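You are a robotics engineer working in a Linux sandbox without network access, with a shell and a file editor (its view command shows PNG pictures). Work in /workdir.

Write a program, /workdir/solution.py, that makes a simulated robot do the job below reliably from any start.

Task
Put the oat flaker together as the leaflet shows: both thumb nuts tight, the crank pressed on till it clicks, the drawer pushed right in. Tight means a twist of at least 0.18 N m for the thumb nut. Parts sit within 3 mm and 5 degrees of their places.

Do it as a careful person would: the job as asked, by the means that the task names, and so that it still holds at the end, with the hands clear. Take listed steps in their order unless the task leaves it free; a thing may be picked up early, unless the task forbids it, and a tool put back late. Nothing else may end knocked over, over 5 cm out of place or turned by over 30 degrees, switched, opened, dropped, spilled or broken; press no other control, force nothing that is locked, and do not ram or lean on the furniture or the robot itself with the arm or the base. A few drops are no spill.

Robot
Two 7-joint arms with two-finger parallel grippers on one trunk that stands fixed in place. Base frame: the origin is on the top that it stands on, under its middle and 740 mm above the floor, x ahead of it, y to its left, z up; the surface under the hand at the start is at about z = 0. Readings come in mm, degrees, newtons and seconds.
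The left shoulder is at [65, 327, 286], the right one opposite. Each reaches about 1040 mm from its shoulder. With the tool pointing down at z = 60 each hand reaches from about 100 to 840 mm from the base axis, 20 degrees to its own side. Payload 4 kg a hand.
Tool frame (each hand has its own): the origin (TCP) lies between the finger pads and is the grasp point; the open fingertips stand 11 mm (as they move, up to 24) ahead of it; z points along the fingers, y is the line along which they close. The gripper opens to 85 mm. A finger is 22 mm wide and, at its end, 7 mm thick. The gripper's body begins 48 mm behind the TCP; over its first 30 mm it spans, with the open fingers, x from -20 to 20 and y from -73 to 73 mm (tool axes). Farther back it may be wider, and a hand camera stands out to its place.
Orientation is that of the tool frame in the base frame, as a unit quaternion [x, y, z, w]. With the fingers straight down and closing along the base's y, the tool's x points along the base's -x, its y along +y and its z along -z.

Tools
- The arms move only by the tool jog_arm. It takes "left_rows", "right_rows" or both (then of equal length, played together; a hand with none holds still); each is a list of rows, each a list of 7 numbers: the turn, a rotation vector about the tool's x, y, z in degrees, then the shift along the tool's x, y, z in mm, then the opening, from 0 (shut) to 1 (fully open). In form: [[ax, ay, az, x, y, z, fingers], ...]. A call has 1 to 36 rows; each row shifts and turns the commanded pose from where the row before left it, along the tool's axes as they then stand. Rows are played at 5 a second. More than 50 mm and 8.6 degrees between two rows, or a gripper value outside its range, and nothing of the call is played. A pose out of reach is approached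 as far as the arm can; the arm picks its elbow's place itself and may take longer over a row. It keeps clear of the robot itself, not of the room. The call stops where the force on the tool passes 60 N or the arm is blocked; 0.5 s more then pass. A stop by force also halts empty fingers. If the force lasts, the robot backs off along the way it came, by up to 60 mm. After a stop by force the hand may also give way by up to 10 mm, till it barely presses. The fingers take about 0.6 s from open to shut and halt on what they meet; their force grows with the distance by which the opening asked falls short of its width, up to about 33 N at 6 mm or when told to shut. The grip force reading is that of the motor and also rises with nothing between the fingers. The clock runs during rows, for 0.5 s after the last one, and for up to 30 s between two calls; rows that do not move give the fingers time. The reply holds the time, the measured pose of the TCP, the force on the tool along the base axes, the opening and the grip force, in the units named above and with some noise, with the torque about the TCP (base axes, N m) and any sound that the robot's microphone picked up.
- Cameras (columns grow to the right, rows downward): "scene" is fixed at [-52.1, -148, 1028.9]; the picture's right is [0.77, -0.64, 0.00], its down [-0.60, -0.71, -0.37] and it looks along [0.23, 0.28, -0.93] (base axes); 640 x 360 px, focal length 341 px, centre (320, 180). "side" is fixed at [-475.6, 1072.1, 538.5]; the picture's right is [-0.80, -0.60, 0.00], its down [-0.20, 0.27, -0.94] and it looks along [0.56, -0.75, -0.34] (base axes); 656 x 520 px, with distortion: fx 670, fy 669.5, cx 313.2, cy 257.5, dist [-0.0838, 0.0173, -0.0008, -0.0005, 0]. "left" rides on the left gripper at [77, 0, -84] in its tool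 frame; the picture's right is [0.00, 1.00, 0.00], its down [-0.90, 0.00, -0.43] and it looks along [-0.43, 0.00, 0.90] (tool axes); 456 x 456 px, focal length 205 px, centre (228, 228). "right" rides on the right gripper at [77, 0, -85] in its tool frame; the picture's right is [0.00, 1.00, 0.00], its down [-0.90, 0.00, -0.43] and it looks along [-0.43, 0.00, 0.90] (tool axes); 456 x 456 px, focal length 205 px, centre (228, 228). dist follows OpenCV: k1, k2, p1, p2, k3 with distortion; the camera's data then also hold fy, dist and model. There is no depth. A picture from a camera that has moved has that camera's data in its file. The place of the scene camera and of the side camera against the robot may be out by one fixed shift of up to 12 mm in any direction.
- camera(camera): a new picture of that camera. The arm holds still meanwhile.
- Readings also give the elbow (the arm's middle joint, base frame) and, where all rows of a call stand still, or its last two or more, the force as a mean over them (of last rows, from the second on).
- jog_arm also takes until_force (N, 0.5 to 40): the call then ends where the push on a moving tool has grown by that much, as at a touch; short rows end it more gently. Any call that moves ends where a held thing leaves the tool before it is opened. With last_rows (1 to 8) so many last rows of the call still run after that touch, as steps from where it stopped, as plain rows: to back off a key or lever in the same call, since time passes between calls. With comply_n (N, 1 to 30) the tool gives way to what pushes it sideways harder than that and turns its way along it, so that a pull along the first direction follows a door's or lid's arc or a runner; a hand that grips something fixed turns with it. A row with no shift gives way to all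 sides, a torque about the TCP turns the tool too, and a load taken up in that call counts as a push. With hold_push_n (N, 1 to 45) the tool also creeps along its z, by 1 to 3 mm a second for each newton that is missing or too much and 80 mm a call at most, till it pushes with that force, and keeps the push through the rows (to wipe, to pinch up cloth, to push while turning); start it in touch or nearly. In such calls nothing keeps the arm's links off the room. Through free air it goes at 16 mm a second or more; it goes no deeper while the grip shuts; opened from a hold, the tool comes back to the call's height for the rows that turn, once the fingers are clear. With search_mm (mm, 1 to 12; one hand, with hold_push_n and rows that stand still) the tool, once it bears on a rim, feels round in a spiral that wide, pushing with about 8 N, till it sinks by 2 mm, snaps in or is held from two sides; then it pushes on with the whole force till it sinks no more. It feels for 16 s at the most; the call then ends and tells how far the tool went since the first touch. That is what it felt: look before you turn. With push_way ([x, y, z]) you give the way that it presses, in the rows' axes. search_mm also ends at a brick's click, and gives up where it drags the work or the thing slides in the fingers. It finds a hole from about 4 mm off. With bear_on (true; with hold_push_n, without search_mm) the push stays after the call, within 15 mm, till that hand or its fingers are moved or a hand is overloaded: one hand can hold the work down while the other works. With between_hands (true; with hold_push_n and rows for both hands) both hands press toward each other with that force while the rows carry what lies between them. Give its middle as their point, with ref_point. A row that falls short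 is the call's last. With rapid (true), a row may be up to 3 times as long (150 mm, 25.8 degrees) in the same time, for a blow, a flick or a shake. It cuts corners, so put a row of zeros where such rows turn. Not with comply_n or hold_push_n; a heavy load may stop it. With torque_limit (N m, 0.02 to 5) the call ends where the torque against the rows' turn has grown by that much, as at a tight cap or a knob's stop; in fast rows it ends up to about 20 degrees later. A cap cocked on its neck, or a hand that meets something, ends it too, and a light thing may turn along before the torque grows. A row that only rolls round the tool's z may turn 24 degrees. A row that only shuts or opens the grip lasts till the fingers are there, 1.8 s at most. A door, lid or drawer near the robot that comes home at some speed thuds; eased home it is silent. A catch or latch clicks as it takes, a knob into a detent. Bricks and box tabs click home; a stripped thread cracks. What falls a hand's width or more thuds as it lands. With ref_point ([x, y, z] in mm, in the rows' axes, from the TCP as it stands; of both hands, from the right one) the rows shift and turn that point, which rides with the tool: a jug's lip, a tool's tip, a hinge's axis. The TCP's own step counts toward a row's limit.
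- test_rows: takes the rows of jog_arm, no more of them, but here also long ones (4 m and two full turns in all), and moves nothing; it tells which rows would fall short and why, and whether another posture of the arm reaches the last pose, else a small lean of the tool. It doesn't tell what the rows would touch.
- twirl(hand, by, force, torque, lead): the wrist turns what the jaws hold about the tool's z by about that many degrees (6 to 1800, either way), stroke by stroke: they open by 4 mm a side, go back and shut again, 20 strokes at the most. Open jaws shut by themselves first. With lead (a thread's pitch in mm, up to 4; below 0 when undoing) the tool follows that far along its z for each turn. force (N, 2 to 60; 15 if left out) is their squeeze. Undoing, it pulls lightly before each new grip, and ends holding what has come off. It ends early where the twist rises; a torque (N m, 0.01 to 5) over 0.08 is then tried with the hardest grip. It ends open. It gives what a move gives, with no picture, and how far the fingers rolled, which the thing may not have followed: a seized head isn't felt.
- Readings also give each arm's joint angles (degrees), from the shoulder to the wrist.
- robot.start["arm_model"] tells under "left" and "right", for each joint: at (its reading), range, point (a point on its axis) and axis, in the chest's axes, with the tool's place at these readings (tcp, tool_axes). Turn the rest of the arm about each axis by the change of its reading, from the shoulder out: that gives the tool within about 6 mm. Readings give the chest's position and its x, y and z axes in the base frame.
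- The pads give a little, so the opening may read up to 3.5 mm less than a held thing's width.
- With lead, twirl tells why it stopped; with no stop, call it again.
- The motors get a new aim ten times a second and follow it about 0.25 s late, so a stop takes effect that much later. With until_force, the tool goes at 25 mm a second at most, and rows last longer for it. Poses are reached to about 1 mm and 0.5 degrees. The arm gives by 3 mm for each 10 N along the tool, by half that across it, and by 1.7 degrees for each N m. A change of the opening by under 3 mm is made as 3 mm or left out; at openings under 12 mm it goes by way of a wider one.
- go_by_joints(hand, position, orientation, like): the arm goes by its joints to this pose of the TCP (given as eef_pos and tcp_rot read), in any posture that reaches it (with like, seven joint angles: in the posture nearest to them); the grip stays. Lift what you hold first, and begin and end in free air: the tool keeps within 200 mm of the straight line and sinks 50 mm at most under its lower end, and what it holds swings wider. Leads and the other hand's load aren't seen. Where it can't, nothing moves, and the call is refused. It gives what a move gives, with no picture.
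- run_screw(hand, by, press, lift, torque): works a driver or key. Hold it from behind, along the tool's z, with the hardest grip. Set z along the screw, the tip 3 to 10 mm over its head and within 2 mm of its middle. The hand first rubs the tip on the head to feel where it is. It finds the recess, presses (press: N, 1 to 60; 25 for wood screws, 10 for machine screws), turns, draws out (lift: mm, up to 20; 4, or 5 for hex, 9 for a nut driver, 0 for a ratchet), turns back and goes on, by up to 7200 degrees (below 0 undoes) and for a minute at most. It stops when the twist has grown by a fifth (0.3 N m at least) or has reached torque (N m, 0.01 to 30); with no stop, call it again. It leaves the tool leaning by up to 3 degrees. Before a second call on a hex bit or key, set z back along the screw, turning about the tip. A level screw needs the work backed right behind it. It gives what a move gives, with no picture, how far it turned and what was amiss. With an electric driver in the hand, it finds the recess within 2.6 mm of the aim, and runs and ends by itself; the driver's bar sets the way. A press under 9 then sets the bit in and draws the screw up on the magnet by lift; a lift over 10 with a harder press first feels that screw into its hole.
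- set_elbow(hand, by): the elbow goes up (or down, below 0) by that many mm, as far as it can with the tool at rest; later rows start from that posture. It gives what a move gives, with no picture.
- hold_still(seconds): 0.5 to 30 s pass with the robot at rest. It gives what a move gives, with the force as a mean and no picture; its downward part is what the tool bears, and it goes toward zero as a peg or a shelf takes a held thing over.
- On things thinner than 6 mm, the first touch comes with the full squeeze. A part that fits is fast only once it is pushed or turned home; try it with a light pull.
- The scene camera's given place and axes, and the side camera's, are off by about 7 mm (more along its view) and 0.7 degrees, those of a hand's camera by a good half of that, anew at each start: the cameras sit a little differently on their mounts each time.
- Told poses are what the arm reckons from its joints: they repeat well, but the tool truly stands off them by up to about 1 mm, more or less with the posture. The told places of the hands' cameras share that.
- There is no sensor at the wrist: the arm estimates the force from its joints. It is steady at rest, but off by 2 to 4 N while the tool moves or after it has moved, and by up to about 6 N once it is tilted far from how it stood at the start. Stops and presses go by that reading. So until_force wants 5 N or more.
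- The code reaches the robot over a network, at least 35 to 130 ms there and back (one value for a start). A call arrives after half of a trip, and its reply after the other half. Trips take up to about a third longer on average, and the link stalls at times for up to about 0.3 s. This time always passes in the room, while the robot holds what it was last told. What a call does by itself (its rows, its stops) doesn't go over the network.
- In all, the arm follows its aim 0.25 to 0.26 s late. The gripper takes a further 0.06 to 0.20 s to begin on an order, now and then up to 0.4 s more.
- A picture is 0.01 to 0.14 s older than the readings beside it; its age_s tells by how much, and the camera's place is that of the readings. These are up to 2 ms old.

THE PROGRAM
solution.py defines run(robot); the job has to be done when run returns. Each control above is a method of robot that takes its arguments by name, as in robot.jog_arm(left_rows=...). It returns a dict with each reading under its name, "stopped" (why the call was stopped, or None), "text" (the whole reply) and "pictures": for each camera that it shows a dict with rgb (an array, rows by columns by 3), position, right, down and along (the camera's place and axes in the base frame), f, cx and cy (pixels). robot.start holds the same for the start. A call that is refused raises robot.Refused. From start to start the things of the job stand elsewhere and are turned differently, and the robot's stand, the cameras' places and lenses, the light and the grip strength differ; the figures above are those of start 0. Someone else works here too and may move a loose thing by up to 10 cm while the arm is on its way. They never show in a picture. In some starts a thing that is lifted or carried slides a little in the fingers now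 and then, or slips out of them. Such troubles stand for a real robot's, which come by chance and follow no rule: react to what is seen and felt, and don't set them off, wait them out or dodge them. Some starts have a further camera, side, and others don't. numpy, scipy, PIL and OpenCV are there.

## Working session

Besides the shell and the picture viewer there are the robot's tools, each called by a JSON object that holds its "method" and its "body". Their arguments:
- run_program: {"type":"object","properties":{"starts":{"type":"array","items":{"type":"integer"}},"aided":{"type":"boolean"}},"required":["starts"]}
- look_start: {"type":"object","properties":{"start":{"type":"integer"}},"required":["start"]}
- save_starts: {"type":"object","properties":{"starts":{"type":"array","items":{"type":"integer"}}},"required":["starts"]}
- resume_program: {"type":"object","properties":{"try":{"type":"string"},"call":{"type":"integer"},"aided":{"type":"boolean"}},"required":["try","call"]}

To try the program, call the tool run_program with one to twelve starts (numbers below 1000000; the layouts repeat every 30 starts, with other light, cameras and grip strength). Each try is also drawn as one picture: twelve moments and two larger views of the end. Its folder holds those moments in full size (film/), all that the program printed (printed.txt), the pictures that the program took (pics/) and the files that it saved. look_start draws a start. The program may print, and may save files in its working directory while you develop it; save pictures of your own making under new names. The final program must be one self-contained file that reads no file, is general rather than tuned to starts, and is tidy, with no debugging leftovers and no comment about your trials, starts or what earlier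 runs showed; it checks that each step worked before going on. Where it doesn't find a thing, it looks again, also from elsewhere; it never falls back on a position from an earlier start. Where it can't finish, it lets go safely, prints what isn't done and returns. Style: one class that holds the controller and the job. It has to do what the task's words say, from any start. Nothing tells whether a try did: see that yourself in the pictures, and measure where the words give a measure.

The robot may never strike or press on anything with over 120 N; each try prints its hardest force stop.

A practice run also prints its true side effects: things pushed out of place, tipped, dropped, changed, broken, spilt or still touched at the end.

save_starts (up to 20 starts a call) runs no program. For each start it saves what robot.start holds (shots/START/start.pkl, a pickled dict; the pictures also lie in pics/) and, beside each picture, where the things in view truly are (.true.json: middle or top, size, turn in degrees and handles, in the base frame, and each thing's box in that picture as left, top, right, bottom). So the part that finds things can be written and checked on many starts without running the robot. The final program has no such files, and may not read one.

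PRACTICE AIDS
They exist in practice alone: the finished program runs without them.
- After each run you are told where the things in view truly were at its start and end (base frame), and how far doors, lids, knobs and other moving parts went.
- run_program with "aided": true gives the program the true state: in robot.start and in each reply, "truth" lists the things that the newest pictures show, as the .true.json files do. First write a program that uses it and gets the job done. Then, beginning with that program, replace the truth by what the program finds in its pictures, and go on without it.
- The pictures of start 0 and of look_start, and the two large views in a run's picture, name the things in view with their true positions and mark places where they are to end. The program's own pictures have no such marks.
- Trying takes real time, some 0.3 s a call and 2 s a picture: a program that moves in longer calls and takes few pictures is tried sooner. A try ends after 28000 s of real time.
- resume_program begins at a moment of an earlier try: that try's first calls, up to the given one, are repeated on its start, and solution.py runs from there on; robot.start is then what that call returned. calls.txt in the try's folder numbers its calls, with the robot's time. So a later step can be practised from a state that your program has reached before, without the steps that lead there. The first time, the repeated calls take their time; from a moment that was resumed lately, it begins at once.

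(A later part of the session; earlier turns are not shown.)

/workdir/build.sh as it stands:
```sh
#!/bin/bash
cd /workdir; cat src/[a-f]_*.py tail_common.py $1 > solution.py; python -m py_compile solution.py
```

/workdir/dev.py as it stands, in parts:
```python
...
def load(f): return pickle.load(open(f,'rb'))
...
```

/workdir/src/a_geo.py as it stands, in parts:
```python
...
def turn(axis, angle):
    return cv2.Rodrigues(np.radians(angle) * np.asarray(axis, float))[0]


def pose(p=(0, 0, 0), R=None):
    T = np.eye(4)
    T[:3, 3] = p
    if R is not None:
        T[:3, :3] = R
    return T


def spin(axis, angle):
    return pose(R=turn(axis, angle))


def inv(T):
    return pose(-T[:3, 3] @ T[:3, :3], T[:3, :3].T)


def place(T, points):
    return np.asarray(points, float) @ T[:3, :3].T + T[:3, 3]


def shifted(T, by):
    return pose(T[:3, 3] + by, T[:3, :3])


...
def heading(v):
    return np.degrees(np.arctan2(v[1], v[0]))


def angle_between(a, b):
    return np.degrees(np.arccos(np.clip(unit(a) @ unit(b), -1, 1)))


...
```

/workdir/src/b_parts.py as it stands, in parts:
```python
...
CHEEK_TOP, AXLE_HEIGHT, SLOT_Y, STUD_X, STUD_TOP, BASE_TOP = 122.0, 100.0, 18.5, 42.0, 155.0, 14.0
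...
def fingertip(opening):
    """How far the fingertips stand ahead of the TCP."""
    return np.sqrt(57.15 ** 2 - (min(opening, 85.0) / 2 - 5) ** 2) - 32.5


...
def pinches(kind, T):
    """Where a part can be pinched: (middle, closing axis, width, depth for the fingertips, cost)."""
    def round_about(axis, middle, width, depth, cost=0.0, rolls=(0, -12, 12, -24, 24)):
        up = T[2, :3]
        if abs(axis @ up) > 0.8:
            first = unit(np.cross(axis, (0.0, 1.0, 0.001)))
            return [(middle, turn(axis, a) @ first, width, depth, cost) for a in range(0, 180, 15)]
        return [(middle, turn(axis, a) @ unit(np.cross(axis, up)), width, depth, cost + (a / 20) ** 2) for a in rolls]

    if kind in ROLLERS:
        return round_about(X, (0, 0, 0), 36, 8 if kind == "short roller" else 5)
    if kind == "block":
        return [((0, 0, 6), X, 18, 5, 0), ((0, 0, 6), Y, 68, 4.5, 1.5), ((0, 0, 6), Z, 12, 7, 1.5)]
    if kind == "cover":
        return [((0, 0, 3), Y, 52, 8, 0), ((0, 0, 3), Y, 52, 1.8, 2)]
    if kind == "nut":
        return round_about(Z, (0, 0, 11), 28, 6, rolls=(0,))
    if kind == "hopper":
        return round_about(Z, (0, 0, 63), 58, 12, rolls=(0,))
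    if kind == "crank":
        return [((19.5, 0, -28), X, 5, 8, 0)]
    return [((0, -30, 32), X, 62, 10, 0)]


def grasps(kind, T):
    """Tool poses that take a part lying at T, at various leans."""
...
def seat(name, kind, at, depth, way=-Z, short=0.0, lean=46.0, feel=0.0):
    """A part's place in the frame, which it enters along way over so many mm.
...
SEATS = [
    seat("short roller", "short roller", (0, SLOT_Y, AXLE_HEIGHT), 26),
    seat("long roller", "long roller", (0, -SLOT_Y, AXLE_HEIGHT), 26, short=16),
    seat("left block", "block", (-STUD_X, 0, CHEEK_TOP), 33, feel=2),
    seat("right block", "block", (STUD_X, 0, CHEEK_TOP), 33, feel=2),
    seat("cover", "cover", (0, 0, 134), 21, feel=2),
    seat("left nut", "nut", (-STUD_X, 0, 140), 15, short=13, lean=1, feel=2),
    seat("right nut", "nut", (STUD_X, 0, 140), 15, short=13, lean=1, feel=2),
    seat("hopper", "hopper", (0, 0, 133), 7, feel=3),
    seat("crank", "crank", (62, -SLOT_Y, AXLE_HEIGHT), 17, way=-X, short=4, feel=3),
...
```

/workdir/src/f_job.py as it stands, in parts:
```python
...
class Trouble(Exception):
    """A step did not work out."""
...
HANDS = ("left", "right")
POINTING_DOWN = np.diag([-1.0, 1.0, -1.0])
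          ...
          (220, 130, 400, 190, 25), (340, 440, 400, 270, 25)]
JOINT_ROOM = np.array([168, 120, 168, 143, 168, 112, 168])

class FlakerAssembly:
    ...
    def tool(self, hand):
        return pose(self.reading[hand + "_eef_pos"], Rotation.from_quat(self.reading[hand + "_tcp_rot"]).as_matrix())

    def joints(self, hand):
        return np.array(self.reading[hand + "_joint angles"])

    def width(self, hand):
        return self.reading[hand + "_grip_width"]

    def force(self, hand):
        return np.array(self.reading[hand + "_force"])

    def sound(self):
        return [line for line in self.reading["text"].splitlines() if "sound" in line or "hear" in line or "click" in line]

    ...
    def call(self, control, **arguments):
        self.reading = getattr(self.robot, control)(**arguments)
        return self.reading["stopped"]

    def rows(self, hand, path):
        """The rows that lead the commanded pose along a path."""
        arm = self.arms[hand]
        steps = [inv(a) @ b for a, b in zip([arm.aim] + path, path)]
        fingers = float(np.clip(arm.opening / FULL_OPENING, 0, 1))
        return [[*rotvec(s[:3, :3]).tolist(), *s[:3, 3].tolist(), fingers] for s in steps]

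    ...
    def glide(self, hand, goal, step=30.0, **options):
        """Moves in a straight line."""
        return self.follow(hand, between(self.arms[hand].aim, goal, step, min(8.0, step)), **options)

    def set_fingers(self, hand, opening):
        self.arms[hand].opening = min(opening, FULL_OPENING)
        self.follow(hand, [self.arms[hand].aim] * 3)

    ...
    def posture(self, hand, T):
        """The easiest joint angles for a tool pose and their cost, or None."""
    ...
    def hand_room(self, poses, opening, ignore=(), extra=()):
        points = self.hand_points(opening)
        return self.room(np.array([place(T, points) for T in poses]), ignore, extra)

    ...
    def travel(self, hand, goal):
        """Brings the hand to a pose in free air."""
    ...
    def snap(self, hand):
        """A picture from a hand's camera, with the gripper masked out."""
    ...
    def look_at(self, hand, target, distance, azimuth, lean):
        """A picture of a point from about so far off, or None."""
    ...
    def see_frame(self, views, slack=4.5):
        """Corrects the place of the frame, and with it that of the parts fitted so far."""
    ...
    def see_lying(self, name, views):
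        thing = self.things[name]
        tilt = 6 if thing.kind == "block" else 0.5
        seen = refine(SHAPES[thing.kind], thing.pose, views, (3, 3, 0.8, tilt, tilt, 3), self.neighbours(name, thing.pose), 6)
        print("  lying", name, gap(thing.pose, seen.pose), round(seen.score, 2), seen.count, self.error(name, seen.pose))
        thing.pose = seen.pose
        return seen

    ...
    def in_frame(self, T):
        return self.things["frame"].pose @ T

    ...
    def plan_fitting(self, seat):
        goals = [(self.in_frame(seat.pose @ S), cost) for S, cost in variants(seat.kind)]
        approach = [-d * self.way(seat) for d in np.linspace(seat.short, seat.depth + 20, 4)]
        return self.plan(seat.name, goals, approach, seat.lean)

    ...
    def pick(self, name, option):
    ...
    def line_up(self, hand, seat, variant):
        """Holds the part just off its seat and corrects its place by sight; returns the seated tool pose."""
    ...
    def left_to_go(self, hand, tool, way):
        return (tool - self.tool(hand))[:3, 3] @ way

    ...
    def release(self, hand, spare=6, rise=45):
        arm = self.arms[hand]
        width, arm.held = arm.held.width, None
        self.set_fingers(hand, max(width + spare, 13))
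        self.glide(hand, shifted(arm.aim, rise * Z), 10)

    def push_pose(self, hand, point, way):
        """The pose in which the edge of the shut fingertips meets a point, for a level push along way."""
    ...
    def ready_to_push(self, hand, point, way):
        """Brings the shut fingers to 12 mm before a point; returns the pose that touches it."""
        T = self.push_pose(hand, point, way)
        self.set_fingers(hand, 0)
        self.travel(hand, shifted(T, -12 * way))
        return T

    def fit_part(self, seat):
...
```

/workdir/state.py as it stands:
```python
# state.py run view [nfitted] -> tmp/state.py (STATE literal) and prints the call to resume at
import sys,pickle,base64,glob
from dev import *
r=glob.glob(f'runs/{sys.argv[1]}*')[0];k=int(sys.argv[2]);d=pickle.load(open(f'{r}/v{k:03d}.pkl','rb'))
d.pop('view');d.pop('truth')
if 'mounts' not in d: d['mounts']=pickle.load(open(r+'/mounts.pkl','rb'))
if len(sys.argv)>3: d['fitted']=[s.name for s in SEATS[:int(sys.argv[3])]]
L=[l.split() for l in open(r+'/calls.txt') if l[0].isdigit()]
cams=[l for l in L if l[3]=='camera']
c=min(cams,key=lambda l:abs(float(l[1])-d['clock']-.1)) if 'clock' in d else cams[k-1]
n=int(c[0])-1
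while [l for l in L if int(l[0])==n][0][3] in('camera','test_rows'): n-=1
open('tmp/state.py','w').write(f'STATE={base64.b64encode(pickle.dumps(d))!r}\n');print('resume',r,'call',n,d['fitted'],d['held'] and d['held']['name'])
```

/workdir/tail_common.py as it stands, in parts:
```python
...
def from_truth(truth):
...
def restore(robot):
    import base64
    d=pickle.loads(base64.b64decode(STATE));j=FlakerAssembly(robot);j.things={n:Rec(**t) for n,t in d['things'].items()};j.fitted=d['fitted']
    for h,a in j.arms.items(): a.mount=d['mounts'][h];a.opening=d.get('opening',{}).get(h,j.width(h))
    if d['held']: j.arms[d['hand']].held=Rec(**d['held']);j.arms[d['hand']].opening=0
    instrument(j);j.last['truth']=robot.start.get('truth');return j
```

{"method": "resume_program", "body": {"try": "019_start0", "call": 225, "aided": true}}

```text
start 0: the program ran to its end; ended at 525 s after 6 calls; force stops 0; side effects: none; picture: runs/020_start0/film.png
truly, at the start (base frame, mm): oat flaker frame middle [305.0, 166.0, 78.0], turned -93.0 degrees; short roller middle [282.0, 444.0, 28.0], turned 7.0 degrees; long roller middle [224.0, 422.0, 28.0], turned 7.0 degrees; bearing block middle [170.0, 311.0, 23.0], turned -108.0 degrees; bearing block middle [243.0, 20.0, 15.0], turned -47.0 degrees; roller cover middle [163.0, 418.0, 21.0], turned -83.0 degrees; oat hopper middle [409.0, -3.0, 39.0], turned -139.0 degrees; oat drawer middle [194.0, -264.0, 31.0], turned 173.0 degrees; thumb nut middle [202.0, -154.0, 17.0], turned -97.0 degrees; thumb nut middle [261.0, -161.0, 17.0], turned -97.0 degrees; flaker crank middle [294.0, -279.0, 19.0], turned -102.0 degrees; oat flaker leaflet middle [523.0, 330.0, 133.0], turned -82.0 degrees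; hopper board middle [253.0, -236.0, 9.0], turned -97.0 degrees; roller board middle [228.0, 391.0, 16.0], turned -83.0 degrees
truly, at the end (base frame, mm): oat flaker frame middle [305.0, 166.0, 78.0], turned -93.0 degrees; short roller middle [344.0, 163.0, 100.0], turned -3.0 degrees; long roller middle [306.0, 151.0, 100.0], turned -3.0 degrees; bearing block middle [328.0, 207.0, 119.0], turned -93.0 degrees; bearing block middle [323.0, 122.0, 119.0], turned -93.0 degrees; roller cover middle [325.0, 166.0, 137.0], turned -93.0 degrees; oat hopper middle [409.0, -3.0, 39.0], turned -139.0 degrees; oat drawer middle [194.0, -264.0, 31.0], turned 173.0 degrees; thumb nut middle [327.0, 207.0, 149.0], turned 152.0 degrees; thumb nut middle [261.0, -161.0, 17.0], turned -97.0 degrees; flaker crank middle [294.0, -279.0, 19.0], turned -102.0 degrees; oat flaker leaflet middle [523.0, 330.0, 133.0], turned -82.0 degrees; roller board middle [228.0, 391.0, 16.0], turned -83.0 degrees
None 
fingers rolled: 890.0
strokes: 6 [327.8 207.7 176.4] [ -29.6   63.4 -108.7  122.5   56.9   88.6  175.6] 475.9 41.2 [-0.15, -0.21, 0.12] [([305.0, 166.0, 78.0], -93.0, 0), ([327.0, 207.0, 150.0], -168.0, 0)]
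None 
fingers rolled: 200.0
strokes: 3 [327.9 207.9 176.1] [-32.   23.8 -70.8 122.6  26.8  52.3  59. ] 504.8 41.2 [0.01, -0.54, 0.06] [([305.0, 166.0, 78.0], -93.0, 0), ([327.0, 207.0, 150.0], -8.0, 0)]
None 
fingers rolled: 200.0
strokes: 3 [327.8 207.6 175.9] [-34.3  26.8 -75.8 122.9  30.8  53.7  73.9] 524.4 41.2 [0.01, -0.35, 0.13] [([305.0, 166.0, 78.0], -93.0, 0), ([327.0, 207.0, 149.0], 152.0, 0)]
{'stopped': None, 'clock': 524.4, 'fingers rolled': 200.0, 'strokes': 3, 'pictures': {}}
```

```bash
cd /workdir && tail -2 runs/020_start0/calls.txt; cat > tmp/tail_nut2.py <<'E'
def nut_truth(j):
    j.snap('left');return [(t['centre'],t['yaw'],t['tilt']) for t in j.last['truth'] if t['name'] in('thumb nut','oat flaker frame')][:2]
def run(robot):
    j=restore(robot);hand='left'
    for k in range(4):
        j.call('twirl',hand=hand,by=600 if k==0 else 100,lead=1.25,torque=0.25)
        print(j.reading['stopped'],j.reading['text'].split('[0.0, 0.0, 1.0]]')[-1],j.tool(hand)[:3,3],j.joints(hand),j.reading['clock'],j.width(hand),j.reading['left_ft_torque'],nut_truth(j))
        print({k:v for k,v in j.reading.items() if not k.startswith(('left','right','chest','text','truth'))})
E
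./build.sh "tmp/state.py tmp/tail_nut2.py"
```

```text
230 524.4 s twirl
231 524.5 s camera
```

{"method": "resume_program", "body": {"try": "020_start0", "call": 230, "aided": true}}

```text
start 0: the program ran to its end; ended at 584 s after 8 calls; force stops 0; side effects: none; picture: runs/021_start0/film.png
truly, at the start (base frame, mm): oat flaker frame middle [305.0, 166.0, 78.0], turned -93.0 degrees; short roller middle [282.0, 444.0, 28.0], turned 7.0 degrees; long roller middle [224.0, 422.0, 28.0], turned 7.0 degrees; bearing block middle [170.0, 311.0, 23.0], turned -108.0 degrees; bearing block middle [243.0, 20.0, 15.0], turned -47.0 degrees; roller cover middle [163.0, 418.0, 21.0], turned -83.0 degrees; oat hopper middle [409.0, -3.0, 39.0], turned -139.0 degrees; oat drawer middle [194.0, -264.0, 31.0], turned 173.0 degrees; thumb nut middle [202.0, -154.0, 17.0], turned -97.0 degrees; thumb nut middle [261.0, -161.0, 17.0], turned -97.0 degrees; flaker crank middle [294.0, -279.0, 19.0], turned -102.0 degrees; oat flaker leaflet middle [523.0, 330.0, 133.0], turned -82.0 degrees; hopper board middle [253.0, -236.0, 9.0], turned -97.0 degrees; roller board middle [228.0, 391.0, 16.0], turned -83.0 degrees
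truly, at the end (base frame, mm): oat flaker frame middle [305.0, 166.0, 78.0], turned -93.0 degrees; short roller middle [344.0, 163.0, 100.0], turned -3.0 degrees; long roller middle [306.0, 151.0, 100.0], turned -3.0 degrees; bearing block middle [328.0, 207.0, 119.0], turned -93.0 degrees; bearing block middle [323.0, 122.0, 119.0], turned -93.0 degrees; roller cover middle [325.0, 166.0, 137.0], turned -93.0 degrees; oat hopper middle [409.0, -3.0, 39.0], turned -139.0 degrees; oat drawer middle [194.0, -264.0, 31.0], turned 173.0 degrees; thumb nut middle [327.0, 207.0, 148.0], turned -11.0 degrees; thumb nut middle [261.0, -161.0, 17.0], turned -97.0 degrees; flaker crank middle [294.0, -279.0, 19.0], turned -102.0 degrees; oat flaker leaflet middle [523.0, 330.0, 133.0], turned -82.0 degrees; roller board middle [228.0, 391.0, 16.0], turned -83.0 degrees
the twist at the wrist rose to the torque asked for 
fingers rolled: 153.0
strokes: 4
stopped: the twist at the wrist rose to the torque asked for [327.5 207.8 175.6] [-32.4  23.8 -71.5 123.1  27.6  51.9  58.5] 549.9 41.2 [0.0, -0.29, -0.01] [([305.0, 166.0, 78.0], -93.0, 0), ([327.0, 207.0, 148.0], -8.0, 0)]
{'stopped': 'the twist at the wrist rose to the torque asked for', 'clock': 549.9, 'fingers rolled': 153.0, 'strokes': 4, 'pictures': {}}
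the twist at the wrist rose to the torque asked for 
fingers rolled: 1.0
strokes: 2
stopped: the twist at the wrist rose to the torque asked for [327.9 208.5 175.5] [-32.6  24.1 -71.9 123.1  28.   52.1  60.6] 561.5 41.2 [-0.14, -0.31, 0.05] [([305.0, 166.0, 78.0], -93.0, 0), ([327.0, 207.0, 148.0], -11.0, 0)]
{'stopped': 'the twist at the wrist rose to the torque asked for', 'clock': 561.5, 'fingers rolled': 1.0, 'strokes': 2, 'pictures': {}}
the twist at the wrist rose to the torque asked for 
fingers rolled: 1.0
strokes: 2
stopped: the twist at the wrist rose to the torque asked for [328.2 209.  175.4] [-32.7  24.3 -72.1 123.   28.2  52.3  62.1] 572.8 41.2 [-0.28, -0.29, 0.14] [([305.0, 166.0, 78.0], -93.0, 0), ([327.0, 207.0, 148.0], -11.0, 0)]
{'stopped': 'the twist at the wrist rose to the torque asked for', 'clock': 572.8, 'fingers rolled': 1.0, 'strokes': 2, 'pictures': {}}
the twist at the wrist rose to the torque asked for 
fingers rolled: 1.0
strokes: 2
stopped: the twist at the wrist rose to the torque asked for [328.4 209.6 175.2] [-32.6  24.2 -71.7 123.   28.   52.2  62.4] 584.3 41.2 [-0.25, -0.44, 0.11] [([305.0, 166.0, 78.0], -93.0, 0), ([327.0, 207.0, 148.0], -11.0, 0)]
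{'stopped': 'the twist at the wrist rose to the torque asked for', 'clock': 584.3, 'fingers rolled': 1.0, 'strokes': 2, 'pictures': {}}
```

```bash
cd /workdir
python - <<'E'
p='src/b_parts.py';s=open(p).read()
s=s.replace("15, short=13, lean=1","16, short=7.5, lean=1").replace('(0, 0, 133), 7, feel=3','(0, 0, 132.6), 7.4, feel=3')
open(p,'w').write(s)
E
cat >> src/f_job.py <<'E'

    # ------------------------------------------------------------ driving parts home

    def screw_down(self, hand, seat):
        """Turns a nut that sits on its stud until it is tight, and tries it once more."""
        arm, nut = self.arms[hand], self.things[seat.name]
        rolled, stops = 0.0, 0
        for _ in range(12):
            height = max(seat.short - PITCH * rolled / 360, 0) + 4.5 + fingertip(27)
            R = turn(Z, heading(arm.aim[:3, 0]) + 180) @ POINTING_DOWN
            arm.opening = 38
            self.glide(hand, pose(np.r_[nut.pose[:2, 3], seat.pose[2, 3] + height], R), 5, until_force=9)
            stopped = self.call("twirl", hand=hand, by=720, lead=PITCH, torque=NUT_TORQUE)
            arm.aim, arm.opening = self.tool(hand), self.width(hand)
            rolled += self.reading["fingers rolled"]
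            print("  twirl", stopped, rolled, self.joints(hand), self.sound())
            if stopped and "torque asked for" not in stopped:
                raise Trouble(stopped)
            stops = stops + 1 if stopped and (not stops or self.reading["fingers rolled"] < 20) else int(bool(stopped))
            if stops == 2:
                return rolled
        raise Trouble(f"the {seat.name} does not get tight")

    def move_both(self, goals):
        paths = {hand: [goal] * 3 for hand, goal in goals.items()}
        stopped = self.call("jog_arm", **{hand + "_rows": self.rows(hand, path) for hand, path in paths.items()})
        for hand, goal in goals.items():
            self.arms[hand].aim = self.tool(hand) if stopped else goal
        return stopped

    def press_crank(self, seat):
        """Presses the hub onto the shaft while the left hand backs the frame; tells whether it clicked."""
        way = self.way(seat)
        ways = {"left": -way, "right": way}
        points = {"left": place(self.things["frame"].pose, (-57, -SLOT_Y, AXLE_HEIGHT)),
                  "right": place(self.things["crank"].pose, (22, 0, 0))}
        touch = {hand: self.ready_to_push(hand, points[hand], ways[hand]) for hand in HANDS[::-1]}
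        idle = {hand: self.force(hand) for hand in HANDS}
        depth, clicked = {hand: -12.0 for hand in HANDS}, False
        for hand in HANDS:
            self.glide(hand, shifted(touch[hand], -2 * ways[hand]), 4, until_force=6)
            depth[hand] = -2.0
        while not clicked and depth["right"] < 32:
            push = {hand: (idle[hand] - self.force(hand)) @ ways[hand] for hand in HANDS}
            print("  press", depth, push, [round((self.tool(h) - touch[h])[:3, 3] @ ways[h], 1) for h in HANDS], self.sound())
            if max(push.values()) > 52:
                break
            depth["right"] += 1.5
            if (self.tool("left") - touch["left"])[:3, 3] @ ways["left"] < 0:
                depth["left"] += 1.5
            if self.move_both({hand: shifted(touch[hand], depth[hand] * ways[hand]) for hand in HANDS}):
                break
            clicked = bool(self.sound())
        print(self.reading["text"][-400:])
        for share in (0.6, 0.3, 0):
            self.move_both({hand: shifted(touch[hand], (share * (depth[hand] + 10) - 10) * ways[hand]) for hand in HANDS})
        return clicked

    def push_drawer(self, hand, seat):
        """Pushes the drawer in by its knob until it meets the back wall."""
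        way, drawer = self.way(seat), self.things["drawer"]
        knob = (0, -67.2, 27.5)
        home = self.push_pose(hand, place(self.in_frame(seat.pose), knob), way)
        left = (self.in_frame(seat.pose) - drawer.pose)[:3, 3] @ way
        self.set_fingers(hand, 0)
        self.travel(hand, shifted(home, -(left + 12) * way))
        stopped = self.glide(hand, shifted(home, -6 * way), 4, until_force=12)
        print("  drawer", stopped, self.left_to_go(hand, home, way), self.force(hand), self.sound())
        stopped = self.glide(hand, shifted(home, 3 * way), 1, until_force=6)
        print("  drawer", stopped, self.left_to_go(hand, home, way), self.force(hand), self.sound())
        self.glide(hand, shifted(arm_aim := self.arms[hand].aim, -15 * way), 5)
E
sed -i 's/^JOINT_ROOM = /PITCH, NUT_TORQUE = 1.25, 0.3\nJOINT_ROOM = /' src/f_job.py
python - <<'E'
p='/workdir/src/f_job.py';s=open(p).read()
s=s.replace('''if "sound" in line or "hear" in line or "click" in line]''','''if any(w in line.lower() for w in ("sound", "hear", "click", "thud", "micro"))]''')
open(p,'w').write(s)
E
tail -3 runs/021_start0/calls.txt; python state.py 017_start0 49 6
cat > tmp/tail_rest.py <<'E'
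def tr(j,*names):
    return [(t['centre'],t['yaw'],t['tilt']) for t in j.last['truth'] if t['name'] in names]
def done(j,hand,s,variant):
    j.things[s.name].pose=shifted(j.in_frame(variant),-(s.short if s.kind in('nut','crank','drawer') else 0)*j.way(s));j.fitted.append(s.name)
    j.set_fingers(hand,85.3);v=j.snap(hand);j.see_frame([v]);j.see_lying(s.name,[v])
def run(robot):
    j=restore(robot);j.things['left nut'].pose=j.in_frame(SEATS[5].pose)
    j.glide('left',shifted(j.arms['left'].aim,60*Z))
    for s in SEATS[6:9]:
        hand,variant=j.fit_part(s)
        j.release(hand,8,30);done(j,hand,s,variant)
        if s.kind=='nut':
            j.screw_down(hand,s);j.glide(hand,shifted(j.arms[hand].aim,30*Z));j.things[s.name].pose[2,3]=140
            j.set_fingers(hand,85.3);v=j.snap(hand);j.see_frame([v]);j.see_lying(s.name,[v])
        print(tr(j,'flaker crank','long roller','oat flaker frame'))
E
./build.sh "tmp/state.py tmp/tail_rest.py"
```

```text
236 572.9 s camera
237 584.3 s twirl
238 584.4 s camera
resume runs/017_start0 call 200 ['short roller', 'long roller', 'left block', 'right block', 'cover', 'left nut'] None
```

{"method": "resume_program", "body": {"try": "021_start0", "call": 237, "aided": true}}

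```text
start 0: the program crashed; ended at 867 s after 66 calls; force stops 0; side effects: none; picture: runs/022_start0/film.png
truly, at the start (base frame, mm): oat flaker frame middle [305.0, 166.0, 78.0], turned -93.0 degrees; short roller middle [282.0, 444.0, 28.0], turned 7.0 degrees; long roller middle [224.0, 422.0, 28.0], turned 7.0 degrees; bearing block middle [170.0, 311.0, 23.0], turned -108.0 degrees; bearing block middle [243.0, 20.0, 15.0], turned -47.0 degrees; roller cover middle [163.0, 418.0, 21.0], turned -83.0 degrees; oat hopper middle [409.0, -3.0, 39.0], turned -139.0 degrees; oat drawer middle [194.0, -264.0, 31.0], turned 173.0 degrees; thumb nut middle [202.0, -154.0, 17.0], turned -97.0 degrees; thumb nut middle [261.0, -161.0, 17.0], turned -97.0 degrees; flaker crank middle [294.0, -279.0, 19.0], turned -102.0 degrees; oat flaker leaflet middle [523.0, 330.0, 133.0], turned -82.0 degrees; hopper board middle [253.0, -236.0, 9.0], turned -97.0 degrees; roller board middle [228.0, 391.0, 16.0], turned -83.0 degrees
truly, at the end (base frame, mm): oat flaker frame middle [305.0, 166.0, 78.0], turned -93.0 degrees; short roller middle [344.0, 163.0, 100.0], turned -3.0 degrees; long roller middle [306.0, 151.0, 100.0], turned -3.0 degrees; bearing block middle [328.0, 206.0, 119.0], turned -93.0 degrees; bearing block middle [323.0, 122.0, 119.0], turned -93.0 degrees; roller cover middle [325.0, 166.0, 137.0], turned -93.0 degrees; oat hopper middle [326.0, 165.0, 171.0], turned -126.0 degrees; oat drawer middle [194.0, -264.0, 31.0], turned 173.0 degrees; thumb nut middle [327.0, 207.0, 148.0], turned -11.0 degrees; thumb nut middle [323.0, 123.0, 148.0], turned -84.0 degrees; flaker crank middle [294.0, -279.0, 19.0], turned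 -102.0 degrees; oat flaker leaflet middle [523.0, 330.0, 133.0], turned -82.0 degrees; roller board middle [228.0, 391.0, 16.0], turned -83.0 degrees; arepa press middle [322.0, 931.0, 180.0], turned -89.0 degrees; dish cloth middle [83.0, 897.0, 162.0], its own corners [[4.0, 964.0, 161.0], [5.0, 961.0, 163.0], [156.0, 964.0, 162.0], [155.0, 965.0, 161.0]], 52% lying open
.44  0.06  7.16  0.21  0.05 -0.01] [ 0.6  1.  -0.4] True []
  frame [0.25 0.16 0.   0.03 0.01 0.09] 0.76 296
  lying right nut [-0.2  -0.02 -0.39 -0.12 -0.33 -0.03] 0.71 144 [v5] err [-0.7 -0.1 -0.6] tilt 0.3/0
  twirl None 720.0 [-10.5  28.  -65.8 116.8  31.1  54.9 102.5] []
  twirl None 1440.0 [ -8.6  28.2 -64.7 117.   32.4  55.  101.2] []
  twirl None 2160.0 [ -8.7  28.9 -65.1 117.1  32.9  55.1 101.4] []
  twirl the twist at the wrist rose to the torque asked for 2162.0 [-10.8  30.6 -68.4 117.   34.7  56.1 110. ] []
  twirl the twist at the wrist rose to the torque asked for 2163.0 [-11.3  31.4 -69.5 117.   35.7  56.7 113.4] []
  frame [ 0.26 -0.7  -0.26 -0.12  0.14 -0.19] 0.71 216
  lying right nut [-0.3   0.09  0.96 -0.04  0.28  5.98] 0.65 144 [v6] err [-0.5 -0.4  1.5] tilt 0.2/0
[([305.0, 166.0, 78.0], -93.0, 0), ([306.0, 151.0, 100.0], -3.0, 90), ([294.0, -279.0, 19.0], -102.0, 90)]
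== plan hopper right cost 0.2 lean 0 z [-0.  0. -1.]
  ODD POSTURE [-113.2   23.9  -95.    85.4   23.8   96.1   90.4] [-48.65   2.57   0.    86.82   0.    90.61 118.65]
  gbj left False [-113.2   23.9  -95.    85.4   23.8   96.1   90.4] [-48.65   2.57   0.    86.82   0.    90.61 118.65]
  lying hopper [-0.35 -0.03  0.4   0.05  0.01  3.  ] 0.46 492 [v8] err [-0.3 -0.1  0.4] tilt 0.0/0
picked hopper right lean 0 width 56.8 33.1 [ 21.3  44.8 -34.8  97.5  32.6  48.1  48.2]
  held [ 0.12 -0.61 -0.48  0.02  0.06 -0.  ] 0.6 224 [v9] err [-0.9  0.   0.4] tilt 0.2/0
  frame [-1.56  0.22  0.45 -0.06  0.19  0.09] 0.6 241
  held [ 0.64 -0.07 -0.12  0.11  0.07 -0.  ] 0.62 219 [v10] err [-1.2 -0.3  0.6] tilt 0.4/0
  frame [-0.16  0.11  0.49 -0.05  0.07  0.04] 0.6 234
  insert left 0.1 off [-0.16  0.04  0.08  0.09 -0.07  0.01] [-2.3 -2.3  6.3] False []
  frame [-0.14  0.17 -0.04  0.01  0.04  0.  ] 0.62 235
  lying hopper [-0.    0.36 -0.17  0.28 -0.24 -0.07] 0.59 274 [v11] err [-1.8  0.4  0.7] tilt 0.3/0
[([305.0, 166.0, 78.0], -93.0, 0), ([306.0, 151.0, 100.0], -3.0, 90), ([294.0, -279.0, 19.0], -102.0, 90)]
Traceback (most recent call last):
  File "solution.py", line 1408, in run
    hand,variant=j.fit_part(s)
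                 ~~~~~~~~~~^^^
  File "solution.py", line 1266, in fit_part
    raise Trouble("no grasp for " + seat.name)
<run_path>.Trouble: no grasp for crank
```

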